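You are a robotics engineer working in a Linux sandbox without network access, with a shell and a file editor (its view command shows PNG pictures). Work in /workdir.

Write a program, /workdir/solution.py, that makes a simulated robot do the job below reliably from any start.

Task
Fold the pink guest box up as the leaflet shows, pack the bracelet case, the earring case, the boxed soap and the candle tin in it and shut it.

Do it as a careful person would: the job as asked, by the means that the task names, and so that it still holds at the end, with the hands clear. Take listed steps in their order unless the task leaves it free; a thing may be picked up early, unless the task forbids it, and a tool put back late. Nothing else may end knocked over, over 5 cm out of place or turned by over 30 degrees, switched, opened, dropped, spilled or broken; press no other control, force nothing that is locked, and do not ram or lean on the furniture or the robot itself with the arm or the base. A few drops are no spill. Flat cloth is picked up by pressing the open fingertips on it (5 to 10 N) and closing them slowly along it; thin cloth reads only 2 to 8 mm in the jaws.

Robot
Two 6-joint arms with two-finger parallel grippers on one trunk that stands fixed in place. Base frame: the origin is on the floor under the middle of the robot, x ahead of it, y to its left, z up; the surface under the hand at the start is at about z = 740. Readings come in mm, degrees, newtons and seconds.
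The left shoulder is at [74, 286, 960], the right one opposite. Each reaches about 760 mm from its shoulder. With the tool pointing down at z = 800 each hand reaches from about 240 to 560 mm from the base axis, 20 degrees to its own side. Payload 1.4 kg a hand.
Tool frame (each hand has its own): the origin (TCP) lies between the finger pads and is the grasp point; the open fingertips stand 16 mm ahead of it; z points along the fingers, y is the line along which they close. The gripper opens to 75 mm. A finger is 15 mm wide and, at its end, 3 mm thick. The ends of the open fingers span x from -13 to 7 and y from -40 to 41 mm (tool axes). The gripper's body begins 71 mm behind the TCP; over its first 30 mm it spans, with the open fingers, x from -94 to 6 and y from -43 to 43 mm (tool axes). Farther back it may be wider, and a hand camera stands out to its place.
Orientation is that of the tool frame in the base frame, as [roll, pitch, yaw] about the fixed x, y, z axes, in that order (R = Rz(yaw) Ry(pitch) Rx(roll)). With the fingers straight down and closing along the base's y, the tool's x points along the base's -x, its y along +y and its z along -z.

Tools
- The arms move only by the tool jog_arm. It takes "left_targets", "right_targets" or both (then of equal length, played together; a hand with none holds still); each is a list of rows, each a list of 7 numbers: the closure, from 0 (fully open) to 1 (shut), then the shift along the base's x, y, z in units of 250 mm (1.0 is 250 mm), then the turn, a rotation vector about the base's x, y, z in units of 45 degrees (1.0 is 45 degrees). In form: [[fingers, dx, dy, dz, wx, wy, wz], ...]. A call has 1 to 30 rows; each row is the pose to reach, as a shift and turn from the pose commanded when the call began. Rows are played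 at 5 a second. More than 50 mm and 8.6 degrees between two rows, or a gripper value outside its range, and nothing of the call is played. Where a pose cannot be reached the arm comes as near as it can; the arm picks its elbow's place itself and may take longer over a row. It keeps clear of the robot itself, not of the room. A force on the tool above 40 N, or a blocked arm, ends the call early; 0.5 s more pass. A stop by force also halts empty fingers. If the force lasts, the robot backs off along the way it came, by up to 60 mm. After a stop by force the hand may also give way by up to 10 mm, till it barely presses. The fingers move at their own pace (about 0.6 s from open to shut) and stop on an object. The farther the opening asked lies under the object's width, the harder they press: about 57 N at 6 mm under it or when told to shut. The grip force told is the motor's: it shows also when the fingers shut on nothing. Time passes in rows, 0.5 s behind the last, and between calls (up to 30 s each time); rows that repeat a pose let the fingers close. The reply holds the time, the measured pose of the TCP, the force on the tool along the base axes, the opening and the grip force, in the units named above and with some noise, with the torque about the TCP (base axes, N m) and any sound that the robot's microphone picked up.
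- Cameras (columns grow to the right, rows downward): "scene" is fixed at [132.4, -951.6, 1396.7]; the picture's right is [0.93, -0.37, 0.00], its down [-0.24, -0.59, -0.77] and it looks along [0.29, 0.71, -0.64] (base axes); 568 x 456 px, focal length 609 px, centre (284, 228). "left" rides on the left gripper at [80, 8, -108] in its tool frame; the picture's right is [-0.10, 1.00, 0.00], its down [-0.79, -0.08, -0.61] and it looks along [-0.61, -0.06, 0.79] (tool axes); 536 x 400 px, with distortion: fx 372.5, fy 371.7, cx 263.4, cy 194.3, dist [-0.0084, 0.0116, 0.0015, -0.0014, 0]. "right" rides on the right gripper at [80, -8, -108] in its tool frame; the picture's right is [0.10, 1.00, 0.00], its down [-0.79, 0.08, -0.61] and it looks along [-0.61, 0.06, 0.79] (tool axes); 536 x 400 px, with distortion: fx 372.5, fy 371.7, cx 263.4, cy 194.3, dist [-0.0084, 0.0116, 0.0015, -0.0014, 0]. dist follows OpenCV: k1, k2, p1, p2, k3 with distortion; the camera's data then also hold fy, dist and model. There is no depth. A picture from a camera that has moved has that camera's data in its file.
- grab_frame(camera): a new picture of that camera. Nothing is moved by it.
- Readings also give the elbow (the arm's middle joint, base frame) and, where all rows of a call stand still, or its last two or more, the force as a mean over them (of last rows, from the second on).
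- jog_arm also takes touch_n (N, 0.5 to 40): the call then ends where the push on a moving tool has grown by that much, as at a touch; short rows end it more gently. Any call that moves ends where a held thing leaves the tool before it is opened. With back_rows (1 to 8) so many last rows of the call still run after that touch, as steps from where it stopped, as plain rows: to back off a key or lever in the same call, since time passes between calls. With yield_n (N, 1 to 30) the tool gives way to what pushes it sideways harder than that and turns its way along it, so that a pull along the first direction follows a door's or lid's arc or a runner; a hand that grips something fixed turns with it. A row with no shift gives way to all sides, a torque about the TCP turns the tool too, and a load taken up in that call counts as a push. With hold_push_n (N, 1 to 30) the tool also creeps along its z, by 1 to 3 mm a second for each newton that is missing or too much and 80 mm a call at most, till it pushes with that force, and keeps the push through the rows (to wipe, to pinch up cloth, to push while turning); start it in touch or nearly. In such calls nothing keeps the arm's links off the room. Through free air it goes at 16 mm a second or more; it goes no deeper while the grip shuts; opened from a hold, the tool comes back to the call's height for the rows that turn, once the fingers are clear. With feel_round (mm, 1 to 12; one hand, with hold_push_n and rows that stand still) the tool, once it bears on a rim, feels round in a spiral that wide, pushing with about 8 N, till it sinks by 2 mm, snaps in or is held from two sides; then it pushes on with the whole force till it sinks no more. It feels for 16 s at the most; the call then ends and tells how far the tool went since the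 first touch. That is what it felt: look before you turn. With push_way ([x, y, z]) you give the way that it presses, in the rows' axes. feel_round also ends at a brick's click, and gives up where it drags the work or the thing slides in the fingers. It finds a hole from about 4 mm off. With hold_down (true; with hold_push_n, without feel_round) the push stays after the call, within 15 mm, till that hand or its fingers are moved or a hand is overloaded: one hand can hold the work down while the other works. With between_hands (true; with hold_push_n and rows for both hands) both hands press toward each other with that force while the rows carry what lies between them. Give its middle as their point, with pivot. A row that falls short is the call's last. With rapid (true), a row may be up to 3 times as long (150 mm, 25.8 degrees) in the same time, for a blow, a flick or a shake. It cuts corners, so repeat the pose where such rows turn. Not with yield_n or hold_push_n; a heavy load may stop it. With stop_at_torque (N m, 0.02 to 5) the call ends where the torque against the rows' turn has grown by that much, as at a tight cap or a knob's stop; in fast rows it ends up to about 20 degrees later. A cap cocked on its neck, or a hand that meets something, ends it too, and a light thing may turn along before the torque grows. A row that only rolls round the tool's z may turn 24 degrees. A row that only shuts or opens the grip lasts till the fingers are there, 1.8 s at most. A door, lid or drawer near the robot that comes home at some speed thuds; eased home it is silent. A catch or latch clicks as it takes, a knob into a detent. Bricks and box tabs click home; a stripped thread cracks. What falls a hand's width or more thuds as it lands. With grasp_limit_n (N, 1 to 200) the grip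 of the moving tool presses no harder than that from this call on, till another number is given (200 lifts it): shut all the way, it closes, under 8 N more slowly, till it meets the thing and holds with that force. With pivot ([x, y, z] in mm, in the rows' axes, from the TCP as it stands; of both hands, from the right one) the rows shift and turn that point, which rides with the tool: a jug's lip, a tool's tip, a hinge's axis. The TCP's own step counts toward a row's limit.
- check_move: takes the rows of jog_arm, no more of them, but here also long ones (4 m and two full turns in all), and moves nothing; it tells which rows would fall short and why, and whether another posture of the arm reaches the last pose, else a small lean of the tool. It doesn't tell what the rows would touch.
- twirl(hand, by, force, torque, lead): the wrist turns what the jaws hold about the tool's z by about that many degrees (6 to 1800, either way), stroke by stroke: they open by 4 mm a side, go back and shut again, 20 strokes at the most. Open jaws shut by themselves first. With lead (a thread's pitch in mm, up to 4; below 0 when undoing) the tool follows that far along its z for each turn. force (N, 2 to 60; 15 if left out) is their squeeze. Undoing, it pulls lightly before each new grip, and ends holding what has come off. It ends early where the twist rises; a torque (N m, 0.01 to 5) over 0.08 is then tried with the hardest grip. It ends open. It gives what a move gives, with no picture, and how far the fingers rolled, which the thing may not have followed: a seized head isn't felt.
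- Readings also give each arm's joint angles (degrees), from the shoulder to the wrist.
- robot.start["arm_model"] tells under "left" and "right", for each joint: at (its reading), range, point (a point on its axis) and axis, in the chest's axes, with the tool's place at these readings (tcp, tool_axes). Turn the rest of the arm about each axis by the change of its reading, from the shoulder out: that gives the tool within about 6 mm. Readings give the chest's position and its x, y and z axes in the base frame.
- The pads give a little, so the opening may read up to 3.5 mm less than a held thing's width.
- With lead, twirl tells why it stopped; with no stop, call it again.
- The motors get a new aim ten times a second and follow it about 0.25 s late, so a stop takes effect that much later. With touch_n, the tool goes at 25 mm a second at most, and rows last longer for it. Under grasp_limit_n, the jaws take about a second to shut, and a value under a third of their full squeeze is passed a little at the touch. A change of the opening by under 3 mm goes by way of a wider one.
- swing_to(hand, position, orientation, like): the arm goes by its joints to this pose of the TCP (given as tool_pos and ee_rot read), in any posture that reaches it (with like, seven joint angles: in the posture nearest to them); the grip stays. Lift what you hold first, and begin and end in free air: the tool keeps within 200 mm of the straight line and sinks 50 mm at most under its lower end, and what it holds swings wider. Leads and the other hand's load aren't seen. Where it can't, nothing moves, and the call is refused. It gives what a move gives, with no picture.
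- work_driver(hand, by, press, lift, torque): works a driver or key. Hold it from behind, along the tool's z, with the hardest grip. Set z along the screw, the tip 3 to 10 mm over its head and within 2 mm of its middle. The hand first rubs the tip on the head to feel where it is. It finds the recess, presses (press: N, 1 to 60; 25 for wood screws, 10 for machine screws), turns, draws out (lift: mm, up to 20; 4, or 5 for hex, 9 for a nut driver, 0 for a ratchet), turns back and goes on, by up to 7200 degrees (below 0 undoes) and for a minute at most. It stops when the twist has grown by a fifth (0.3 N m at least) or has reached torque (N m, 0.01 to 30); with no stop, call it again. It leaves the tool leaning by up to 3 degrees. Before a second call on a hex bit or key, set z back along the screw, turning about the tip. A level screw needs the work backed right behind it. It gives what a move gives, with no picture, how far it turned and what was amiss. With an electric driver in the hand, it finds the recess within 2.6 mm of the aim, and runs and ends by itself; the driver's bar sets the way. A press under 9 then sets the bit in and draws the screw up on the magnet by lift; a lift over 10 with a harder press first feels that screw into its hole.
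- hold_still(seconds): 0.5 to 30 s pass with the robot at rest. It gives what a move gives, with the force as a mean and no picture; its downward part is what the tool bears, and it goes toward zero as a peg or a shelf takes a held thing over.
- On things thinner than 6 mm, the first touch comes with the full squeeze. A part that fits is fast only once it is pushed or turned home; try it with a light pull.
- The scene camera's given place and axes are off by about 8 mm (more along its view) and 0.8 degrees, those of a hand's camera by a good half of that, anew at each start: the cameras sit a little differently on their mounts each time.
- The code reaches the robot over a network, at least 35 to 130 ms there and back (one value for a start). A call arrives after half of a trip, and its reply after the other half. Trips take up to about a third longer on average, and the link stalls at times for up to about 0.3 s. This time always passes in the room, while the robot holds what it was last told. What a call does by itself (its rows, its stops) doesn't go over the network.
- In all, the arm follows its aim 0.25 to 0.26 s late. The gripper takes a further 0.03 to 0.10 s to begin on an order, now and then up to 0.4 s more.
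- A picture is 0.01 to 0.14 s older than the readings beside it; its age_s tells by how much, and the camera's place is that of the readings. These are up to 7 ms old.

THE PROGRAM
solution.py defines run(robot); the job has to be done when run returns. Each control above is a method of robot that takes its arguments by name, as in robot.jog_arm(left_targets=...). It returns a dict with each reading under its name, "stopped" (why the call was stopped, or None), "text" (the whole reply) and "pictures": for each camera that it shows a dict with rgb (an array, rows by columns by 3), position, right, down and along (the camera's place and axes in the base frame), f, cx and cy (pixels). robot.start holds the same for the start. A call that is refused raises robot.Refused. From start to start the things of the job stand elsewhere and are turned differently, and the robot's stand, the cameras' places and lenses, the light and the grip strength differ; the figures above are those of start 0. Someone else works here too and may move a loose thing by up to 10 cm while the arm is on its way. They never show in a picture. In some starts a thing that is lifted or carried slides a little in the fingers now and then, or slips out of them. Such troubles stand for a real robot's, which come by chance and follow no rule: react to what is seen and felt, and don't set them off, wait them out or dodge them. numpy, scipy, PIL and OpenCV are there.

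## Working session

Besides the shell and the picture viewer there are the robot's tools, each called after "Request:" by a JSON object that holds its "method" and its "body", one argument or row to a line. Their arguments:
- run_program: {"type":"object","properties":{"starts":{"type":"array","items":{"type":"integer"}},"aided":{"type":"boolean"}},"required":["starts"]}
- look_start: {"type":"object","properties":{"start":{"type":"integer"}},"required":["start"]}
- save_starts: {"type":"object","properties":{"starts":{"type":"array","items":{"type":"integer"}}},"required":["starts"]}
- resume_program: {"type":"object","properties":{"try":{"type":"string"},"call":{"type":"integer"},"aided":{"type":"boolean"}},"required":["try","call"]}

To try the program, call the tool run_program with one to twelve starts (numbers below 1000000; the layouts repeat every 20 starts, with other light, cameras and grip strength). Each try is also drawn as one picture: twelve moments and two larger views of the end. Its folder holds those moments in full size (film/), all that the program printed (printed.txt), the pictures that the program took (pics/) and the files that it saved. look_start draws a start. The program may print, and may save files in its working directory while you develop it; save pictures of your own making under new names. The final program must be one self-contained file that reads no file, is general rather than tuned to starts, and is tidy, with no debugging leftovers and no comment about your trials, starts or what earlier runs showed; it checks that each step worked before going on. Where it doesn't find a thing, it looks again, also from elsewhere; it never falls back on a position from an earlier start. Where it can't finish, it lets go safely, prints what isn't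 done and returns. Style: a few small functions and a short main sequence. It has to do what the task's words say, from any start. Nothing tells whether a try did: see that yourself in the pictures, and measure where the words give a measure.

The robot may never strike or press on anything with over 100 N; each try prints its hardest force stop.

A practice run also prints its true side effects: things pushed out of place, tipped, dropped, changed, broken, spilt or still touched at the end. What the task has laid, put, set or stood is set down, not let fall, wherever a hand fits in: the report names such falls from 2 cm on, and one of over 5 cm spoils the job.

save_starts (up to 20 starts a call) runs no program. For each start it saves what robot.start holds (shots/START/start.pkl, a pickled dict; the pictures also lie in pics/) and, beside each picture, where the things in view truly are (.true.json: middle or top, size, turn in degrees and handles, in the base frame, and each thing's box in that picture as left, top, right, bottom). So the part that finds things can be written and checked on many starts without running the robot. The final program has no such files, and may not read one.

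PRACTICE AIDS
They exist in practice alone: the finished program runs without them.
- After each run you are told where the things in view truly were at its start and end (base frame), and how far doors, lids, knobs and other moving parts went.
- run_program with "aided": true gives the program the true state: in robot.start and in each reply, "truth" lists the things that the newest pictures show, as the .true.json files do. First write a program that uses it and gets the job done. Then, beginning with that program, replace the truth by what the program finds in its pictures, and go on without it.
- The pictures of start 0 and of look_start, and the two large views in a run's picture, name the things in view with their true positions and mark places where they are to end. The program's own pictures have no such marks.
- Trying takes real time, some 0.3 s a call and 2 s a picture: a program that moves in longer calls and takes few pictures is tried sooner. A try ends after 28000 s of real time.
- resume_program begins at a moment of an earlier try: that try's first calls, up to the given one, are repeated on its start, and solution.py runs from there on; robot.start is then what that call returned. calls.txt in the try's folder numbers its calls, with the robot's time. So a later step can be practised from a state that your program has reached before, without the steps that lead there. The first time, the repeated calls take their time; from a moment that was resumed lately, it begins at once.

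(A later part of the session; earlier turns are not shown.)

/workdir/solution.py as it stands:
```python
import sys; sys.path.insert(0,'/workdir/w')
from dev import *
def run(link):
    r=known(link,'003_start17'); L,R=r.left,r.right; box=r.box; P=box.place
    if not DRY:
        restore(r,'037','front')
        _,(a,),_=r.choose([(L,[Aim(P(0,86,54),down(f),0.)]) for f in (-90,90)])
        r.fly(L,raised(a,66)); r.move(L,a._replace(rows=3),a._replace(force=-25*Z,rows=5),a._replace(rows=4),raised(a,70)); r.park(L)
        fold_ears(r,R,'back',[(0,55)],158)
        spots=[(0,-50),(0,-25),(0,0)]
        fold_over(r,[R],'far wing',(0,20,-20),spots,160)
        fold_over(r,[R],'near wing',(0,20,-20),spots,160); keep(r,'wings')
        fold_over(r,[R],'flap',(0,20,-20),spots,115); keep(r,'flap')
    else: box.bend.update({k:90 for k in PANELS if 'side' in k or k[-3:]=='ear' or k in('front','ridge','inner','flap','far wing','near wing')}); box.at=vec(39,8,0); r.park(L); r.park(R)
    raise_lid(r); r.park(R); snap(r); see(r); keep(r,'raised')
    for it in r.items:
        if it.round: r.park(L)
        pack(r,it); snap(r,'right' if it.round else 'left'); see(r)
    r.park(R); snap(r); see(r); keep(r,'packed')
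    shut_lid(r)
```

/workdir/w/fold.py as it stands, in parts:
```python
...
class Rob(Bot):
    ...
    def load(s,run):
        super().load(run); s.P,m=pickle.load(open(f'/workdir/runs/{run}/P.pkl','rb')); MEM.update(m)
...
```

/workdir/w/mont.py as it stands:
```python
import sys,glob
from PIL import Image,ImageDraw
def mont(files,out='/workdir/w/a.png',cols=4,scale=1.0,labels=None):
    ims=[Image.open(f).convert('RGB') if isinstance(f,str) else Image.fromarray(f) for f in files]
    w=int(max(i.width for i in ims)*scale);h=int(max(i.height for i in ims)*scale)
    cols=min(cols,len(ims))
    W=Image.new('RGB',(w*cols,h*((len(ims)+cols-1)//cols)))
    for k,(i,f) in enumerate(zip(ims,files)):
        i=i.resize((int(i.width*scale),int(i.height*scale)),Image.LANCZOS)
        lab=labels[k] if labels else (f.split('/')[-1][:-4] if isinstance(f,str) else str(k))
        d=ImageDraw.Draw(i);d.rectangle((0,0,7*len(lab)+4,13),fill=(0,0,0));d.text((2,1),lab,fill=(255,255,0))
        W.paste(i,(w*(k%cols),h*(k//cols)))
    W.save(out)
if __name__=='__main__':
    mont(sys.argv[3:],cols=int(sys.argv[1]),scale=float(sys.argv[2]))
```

View /workdir/w/a.png

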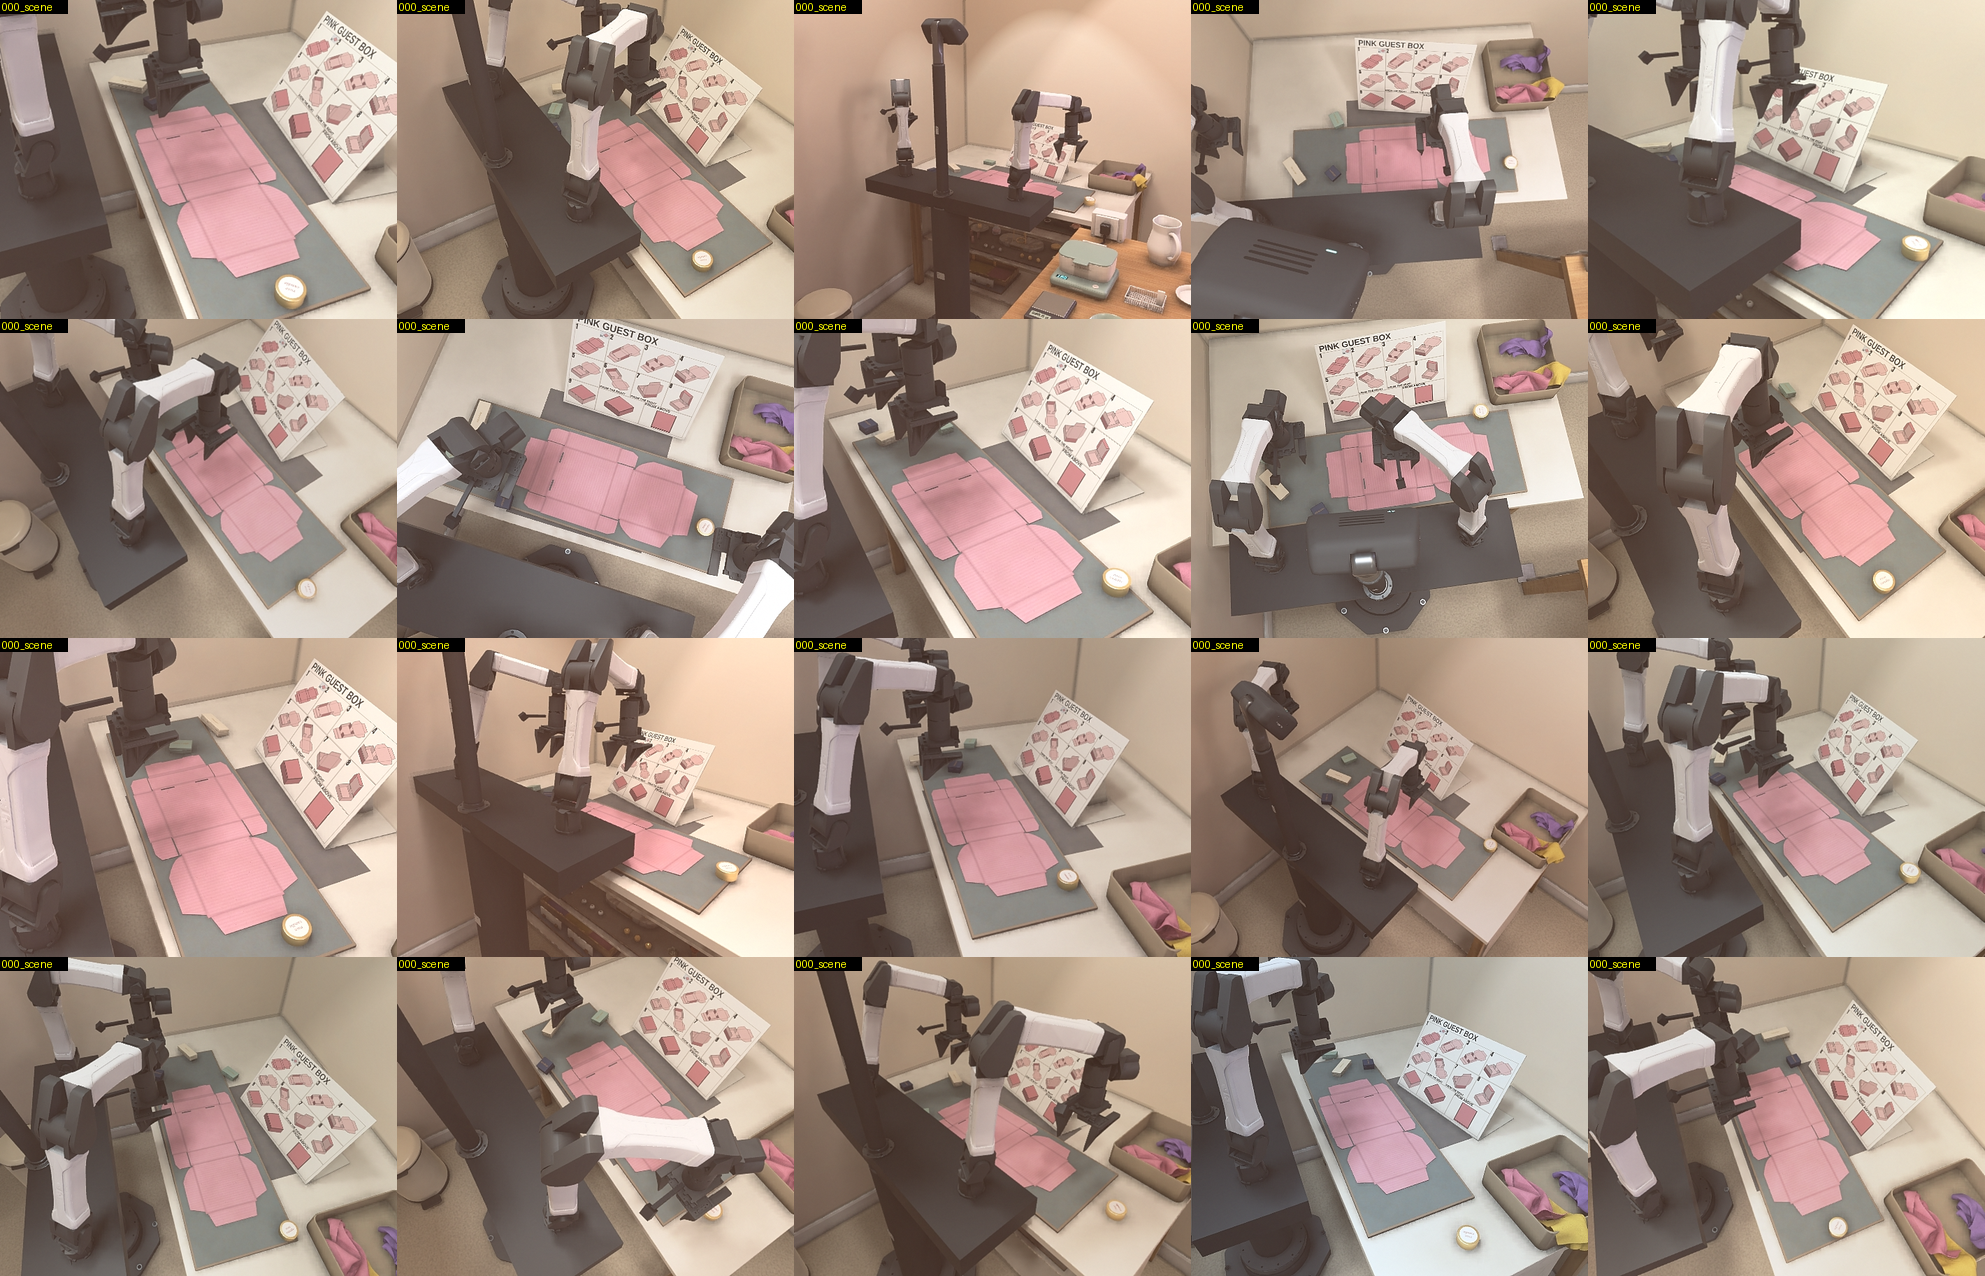

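View /workdir/w/b.png

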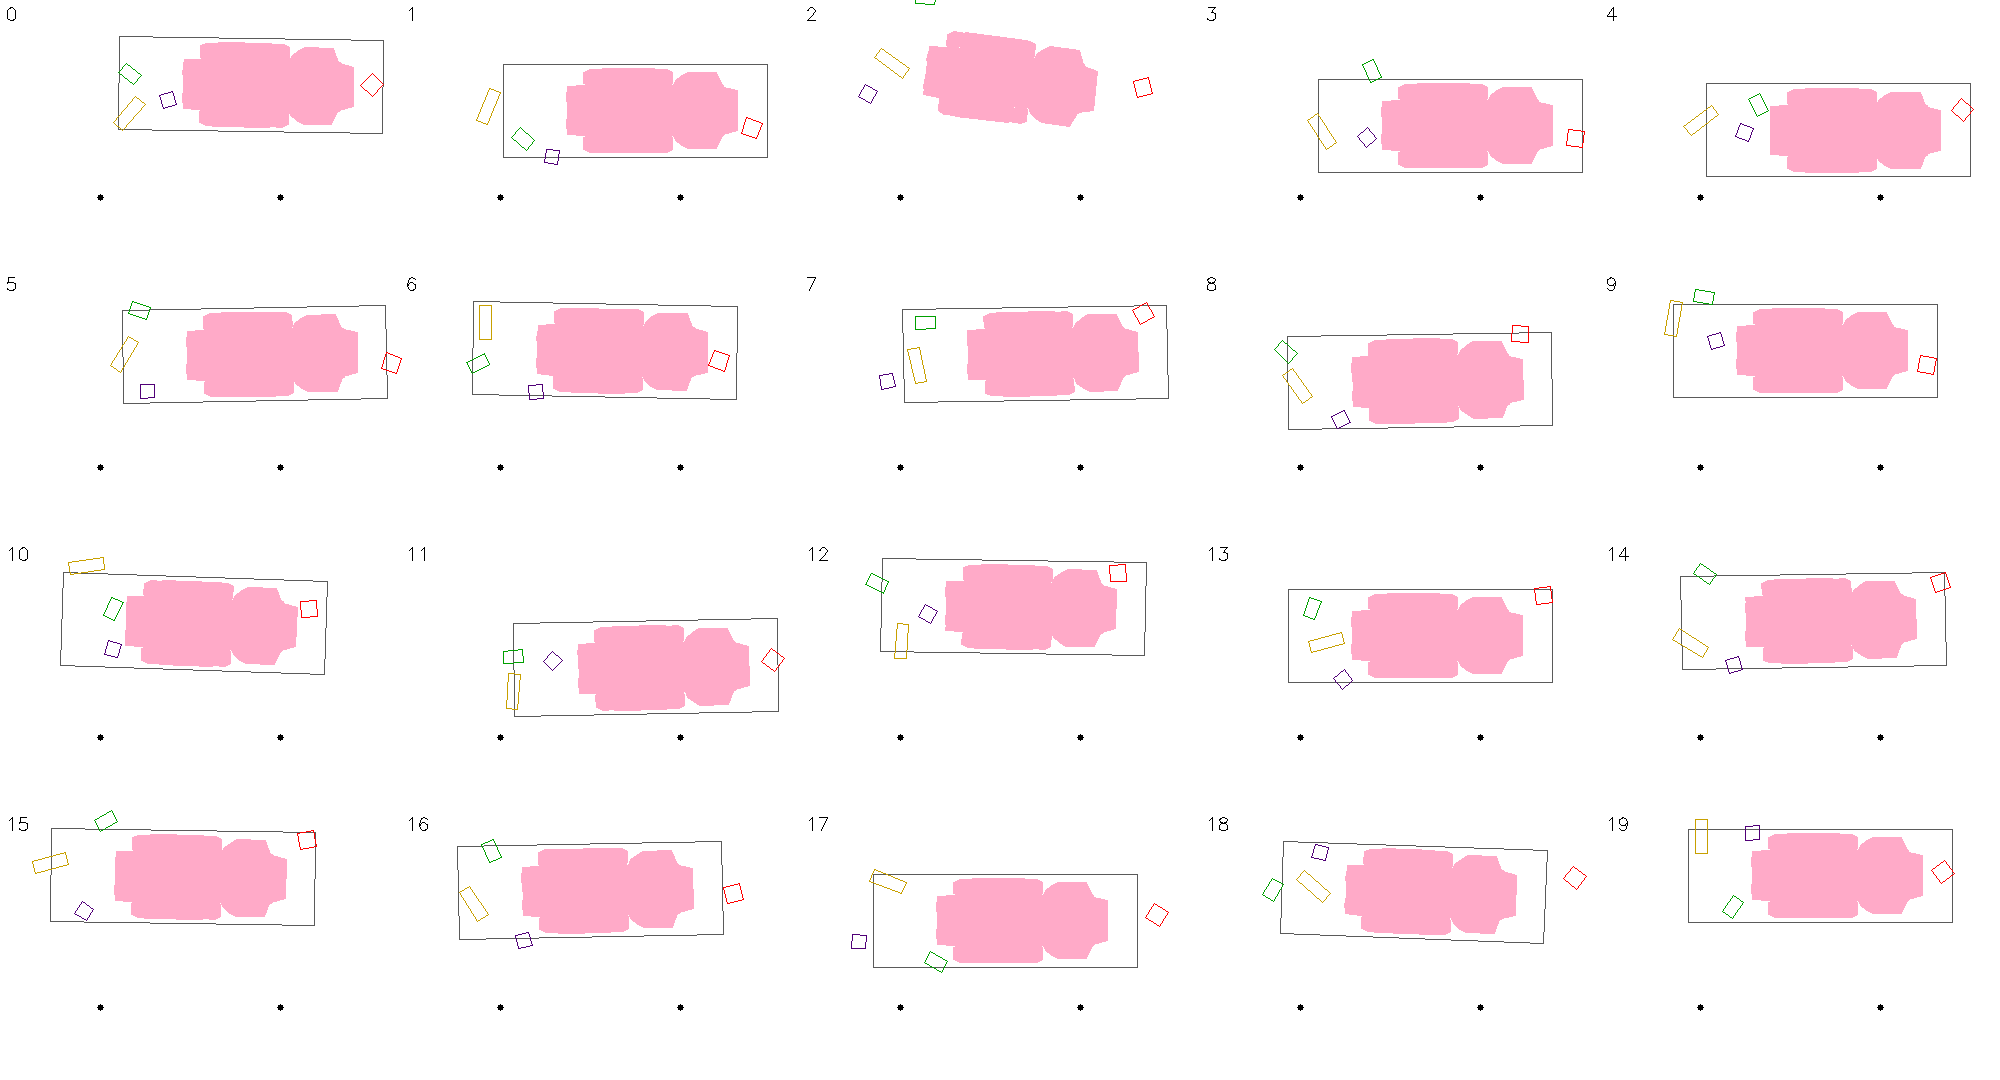

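```bash
cd /workdir; cat runs/003_start17/solution.py 2>/dev/null | head -60; ls runs/003_start17 runs/043_start17/pics; python3 w/mont.py 5 0.7 $(ls runs/003_start17/pics/*left.png | head -12 | tail -10) $(ls runs/043_start17/pics/*left.png | head -10)
```

```text
import sys; sys.path.insert(0,'/workdir/w')
from lib0 import *
def run(robot):
    b=Bot(robot); rng=np.random.default_rng(1)
    box=[t for t in robot.start['truth'] if t['name']=='pink guest box'][0]; c=np.array(box['centre'])
    park={'left':([330,380,1000],DOWN),'right':([330,-420,1000],DOWN)}
    b.play({h:b.jrows(h,*park[h],g=1) for h in park})
    for h in ['right','left']:
        n=0
        while n<22:
            sh=np.array([60,-300*SIGN[h],0])
            p=c+[rng.uniform(-150,60),rng.uniform(-200,120) if h=='right' else rng.uniform(-20,200),rng.uniform(90,230)]
            az=np.degrees(np.arctan2(*(p-sh)[1::-1]))
            R=rot(np.radians(rng.uniform(-25,25))*np.array([np.cos(np.radians(az)),np.sin(np.radians(az)),0]))@orient(az,rng.uniform(-35,35),rng.uniform(-100,100))
            cam=p+R@[80,0,-108]; al=R@[-.79,0,.61]*0+R@[-.45,0,.89]
            hit=cam+al*(750-cam[2])/al[2]
            if al[2]>-0.6 or abs(hit[0]-c[0])>80 or not -220<hit[1]-c[1]<110: continue
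            q,e=ik(h,p,R)
            if e>0.1 or (q<LO+4).any() or (q>HI-4).any() or q[2]<20: continue
            rows=b.jrows(h,p,R)
            if min(r[0][2] for r in rows)<830: continue
            r=b.play({h:rows+[rows[-1]]*3}); n+=1
            pp,RR=pose(r,h)
            print(h,q,'track',pp-p,np.degrees(rv(RR@R.T)),'fk',fk(h,b.q(h))[0]-pp,r[h+'_ft_force'])
            b.pic(h)
        b.play({h:b.jrows(h,*park[h])})
    b.save()
runs/003_start17:
calls.txt
film.png
log.pkl
printed.txt
solution.py

runs/043_start17/pics:
165_scene.json
165_scene.png
265_scene.json
265_scene.png
272_left.json
272_left.png
280_left.json
280_left.png
288_left.json
288_left.png
297_right.json
297_right.png
299_scene.json
299_scene.png
303_scene.json
303_scene.png
305_scene.json
305_scene.png
307_scene.json
307_scene.png
309_left.json
309_left.png
311_left.json
311_left.png
314_scene.json
314_scene.png
315_left.json
315_left.png
317_left.json
317_left.png
320_left.json
320_left.png
322_left.json
322_left.png
325_left.json
325_left.png
330_left.json
330_left.png
333_scene.json
333_scene.png
334_left.json
334_left.pngls: cannot access 'runs/003_start17/pics/*left.png': No such file or directory
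```

View /workdir/w/a.png

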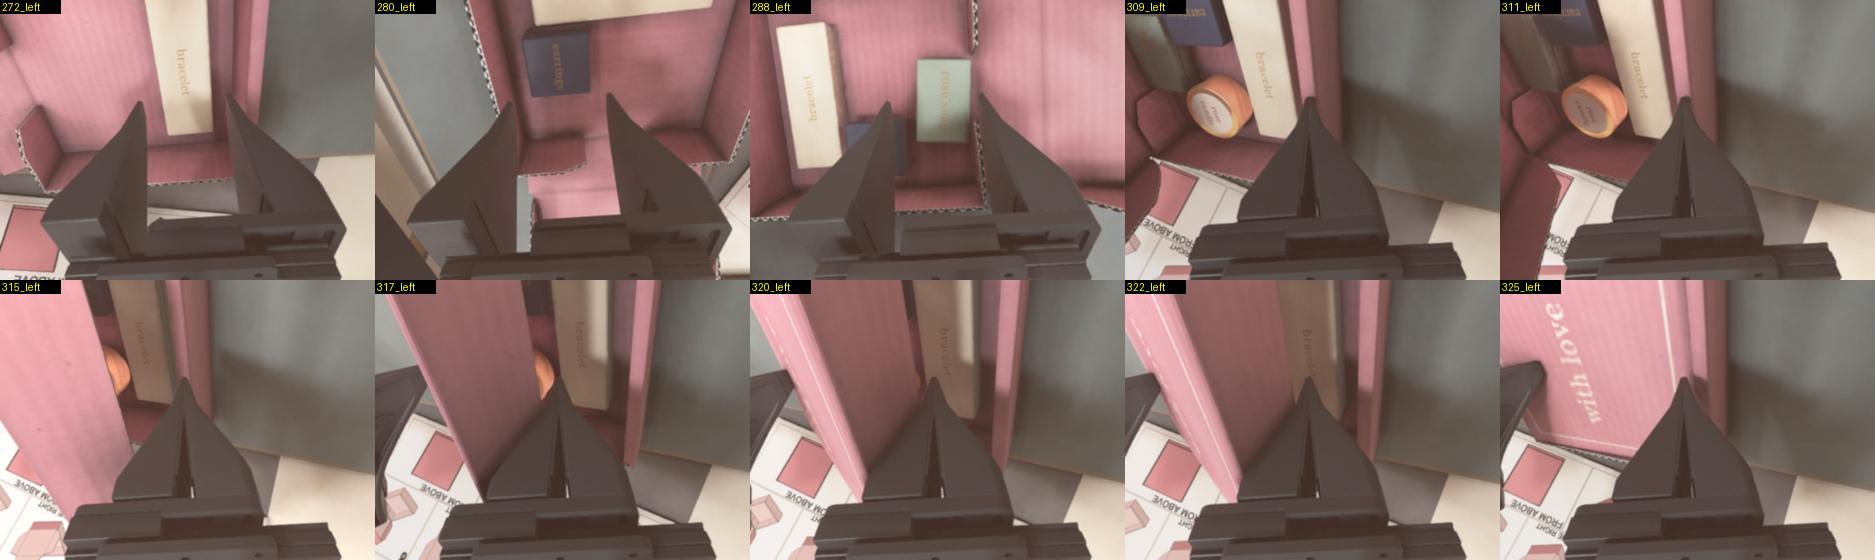

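```bash
cd /workdir; cat > w/t20.py <<'E'
import sys,pickle,glob,json; sys.path.insert(0,'/workdir/w')
from dev import *
L=pickle.load(open('runs/003_start17/log.pkl','rb')); print(L[0].keys(), L[0]['pic'].keys())
for n in range(0,20,3):
    s=pickle.load(open(f'shots/{n}/start.pkl','rb'))
    for h in ('left','right'):
        pic=s['pictures'][h]; R=Rotation.from_euler('xyz',s[h+'_ee_rot'],degrees=True).as_matrix()
        print(n,h,R.T@(vec(*pic['position'])-s[h+'_tool_pos']),(R.T@np.array([pic['right'],pic['along']]).T).T.ravel()*100,pic['rgb'].shape,round(pic['f']),s[h+'_tool_pos'])
import cal
C=pickle.load(open('w/C.pkl','rb'))
np.set_printoptions(precision=2)
for k,c in C.items(): print(k,c.x)
E
python3 w/t20.py; cat w/t6.py | head -40
```

```text
dict_keys(['cam', 'pic', 'state', 'truth', 'cmd', 'tag']) dict_keys(['position', 'right', 'down', 'along', 'f', 'cx', 'cy', 'fy', 'dist', 'model', 'age_s', 'rgb'])
0 left [  80.5    7.9 -107.2] [ -9.8  99.5  -0.1 -61.   -5.9  79. ] (400, 536, 3) 372 [270.9, 41.3, 1001.8]
0 right [  80.    -8.3 -108.5] [  9.7  99.5  -0.1 -61.    6.   79. ] (400, 536, 3) 372 [311.9, -240.7, 961.3]
3 left [  80.     7.6 -107.2] [ -9.7  99.5   0.2 -60.9  -6.1  79.1] (400, 536, 3) 372 [303.4, 383.8, 957.8]
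3 right [  79.3   -8.3 -108.4] [  9.7  99.5   0.2 -60.9   5.8  79.1] (400, 536, 3) 372 [266.4, -290.0, 961.2]
6 left [  79.3    7.7 -107. ] [ -9.7  99.5   0.1 -60.9  -6.   79.1] (400, 536, 3) 372 [303.5, 140.3, 1022.4]
6 right [  79.1   -7.8 -108.3] [  9.9  99.5   0.  -60.9   6.   79.1] (400, 536, 3) 372 [280.1, -435.7, 999.8]
9 left [  79.6    7.4 -107.3] [ -9.6  99.5  -0.  -60.9  -5.9  79.1] (400, 536, 3) 372 [244.1, 487.7, 960.1]
9 right [  79.8   -7.9 -108.4] [  9.7  99.5  -0.1 -60.9   6.1  79.1] (400, 536, 3) 372 [249.5, -105.7, 1015.4]
12 left [  80.3    8.1 -106.9] [ -9.8  99.5  -0.1 -60.9  -5.9  79.1] (400, 536, 3) 372 [329.8, 217.6, 960.5]
12 right [  80.5   -8.  -108.6] [  9.7  99.5   0.  -60.8   5.9  79.1] (400, 536, 3) 372 [314.4, -110.6, 961.0]
15 left [  78.7    7.7 -104.8] [ -9.7  99.5   0.1 -60.9  -6.   79.1] (400, 536, 3) 372 [308.1, 245.5, 986.1]
15 right [  79.6   -8.3 -108.4] [  9.8  99.5   0.1 -60.9   5.9  79.1] (400, 536, 3) 372 [271.8, -18.6, 960.3]
18 left [  80.3    7.4 -107.2] [ -9.7  99.5  -0.1 -60.9  -5.9  79.1] (400, 536, 3) 372 [256.7, 466.2, 1012.3]
18 right [  79.7   -8.2 -108.4] [  9.8  99.5   0.1 -60.8   5.9  79.2] (400, 536, 3) 372 [251.4, -102.4, 1022.4]
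('003_start17', 'right') [10.16  2.41 -1.64 -0.54 -0.63  0.16 -0.11  0.1   0.25  1.9   1.11 -0.36 -2.48 -4.89 -1.2  -0.35 -0.12  0.08  0.    0.02  0.01  0.49  0.58  0.  ]
('003_start17', 'left') [ 6.3   1.56  0.94  0.03 -0.91 -0.09 -0.16  0.33 -0.33  1.02 -0.45 -0.73 -2.9  -1.02 -6.77 -0.18 -0.05  0.03  0.    0.03  0.05  0.55  0.67  0.  ]
('003_start6', 'right') [ 1.64  0.57  1.21 -0.32 -1.01 -0.05 -0.03  0.67 -0.93  0.5  -0.29 -3.18  1.61  3.74  5.36 -0.13 -0.26 -0.14 -0.    0.03  0.07  0.16  0.69  0.  ]
('003_start6', 'left') [ 3.29 -9.82  1.32 -0.13 -0.84 -0.67  0.31 -0.06  0.22  1.42  3.48 -2.58 -6.67  3.42 -0.88  0.4  -0.2  -0.01 -0.    0.06 -0.09  0.21  0.68  0.  ]
import sys; sys.path.insert(0,'w')
from cal import *; import pickle; from mont import mont
D,segs=pickle.load(open('w/D.pkl','rb'))
C={}
for run in ['003_start17','003_start6']:
  for h in ['right','left']:
    E=[e for e in D if e['run']==run and e['cam']==h]; c=Cal(h,E[0]['c'],E[0]['B']); prev=None
    for e in E:
        q=c.qpic(e['pic'],joints(e['state'],h)); c.add(q,0 if prev is None else np.tanh((q-prev)/2),e['p'],e['R'],e['H']); prev=q
    r=c.fit(); C[run,h]=c
    print(run,h,np.median(r).round(2),r.max().round(2),'\n',c.x,'\n',np.sqrt(np.diag(c.cov))[12:15], np.mean([c.qpic(e['pic'],joints(e['state'],h))-joints(e['state'],h) for e in E],0))
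pickle.dump(C,open('w/C.pkl','wb'))
L=pickle.load(open('runs/004_start17/log.pkl','rb')); cl,cr=C['003_start17','left'],C['003_start17','right']
ims=[]
S=6
for k,plane in [(0,'xz'),(6,'xz'),(3,'yz'),(9,'yz'),(5,'yz2'),(11,'yz2')]:
    e=L[k]; cp,cR=cl.camera(cl.qpic(e['pic'],joints(e['state'],'left'))); tp,tR=cr.tool(ik('right',*pose(e['state'],'right'),joints(e['state'],'right'))[0])
    cpos=tR.T@(cp-tp); print(k,cpos)
    u,v=np.meshgrid(np.arange(0,120*S)/S,np.arange(0,110*S)/S-85)
    if plane=='xz': X=np.stack([u-100,0*u+(37.5 if k==0 else 0),v],-1)
    else: X=np.stack([0*u+(4 if plane=='yz2' else -4),u-60,v],-1)
    uv=project(e['pic'],cp,cR,X.reshape(-1,3)@tR.T+tp).reshape(*u.shape,2).astype(np.float32)
    im=cv2.remap(e['pic']['rgb'],uv[...,0],uv[...,1],cv2.INTER_CUBIC)
    for a in range(0,120,10):
        cv2.line(im,(a*S,0),(a*S,2000),(0,160,255),1); cv2.putText(im,str(a-(100 if plane=='xz' else 60)),(a*S,650),0,.45,(0,0,255))
    for z in range(-80,25,10):
        cv2.line(im,(0,(z+85)*S),(2000,(z+85)*S),(0,160,255),1); cv2.putText(im,str(z),(0,(z+85)*S),0,.45,(0,255,0))
    ims.append(im)
mont(ims,cols=3,scale=0.9)
```

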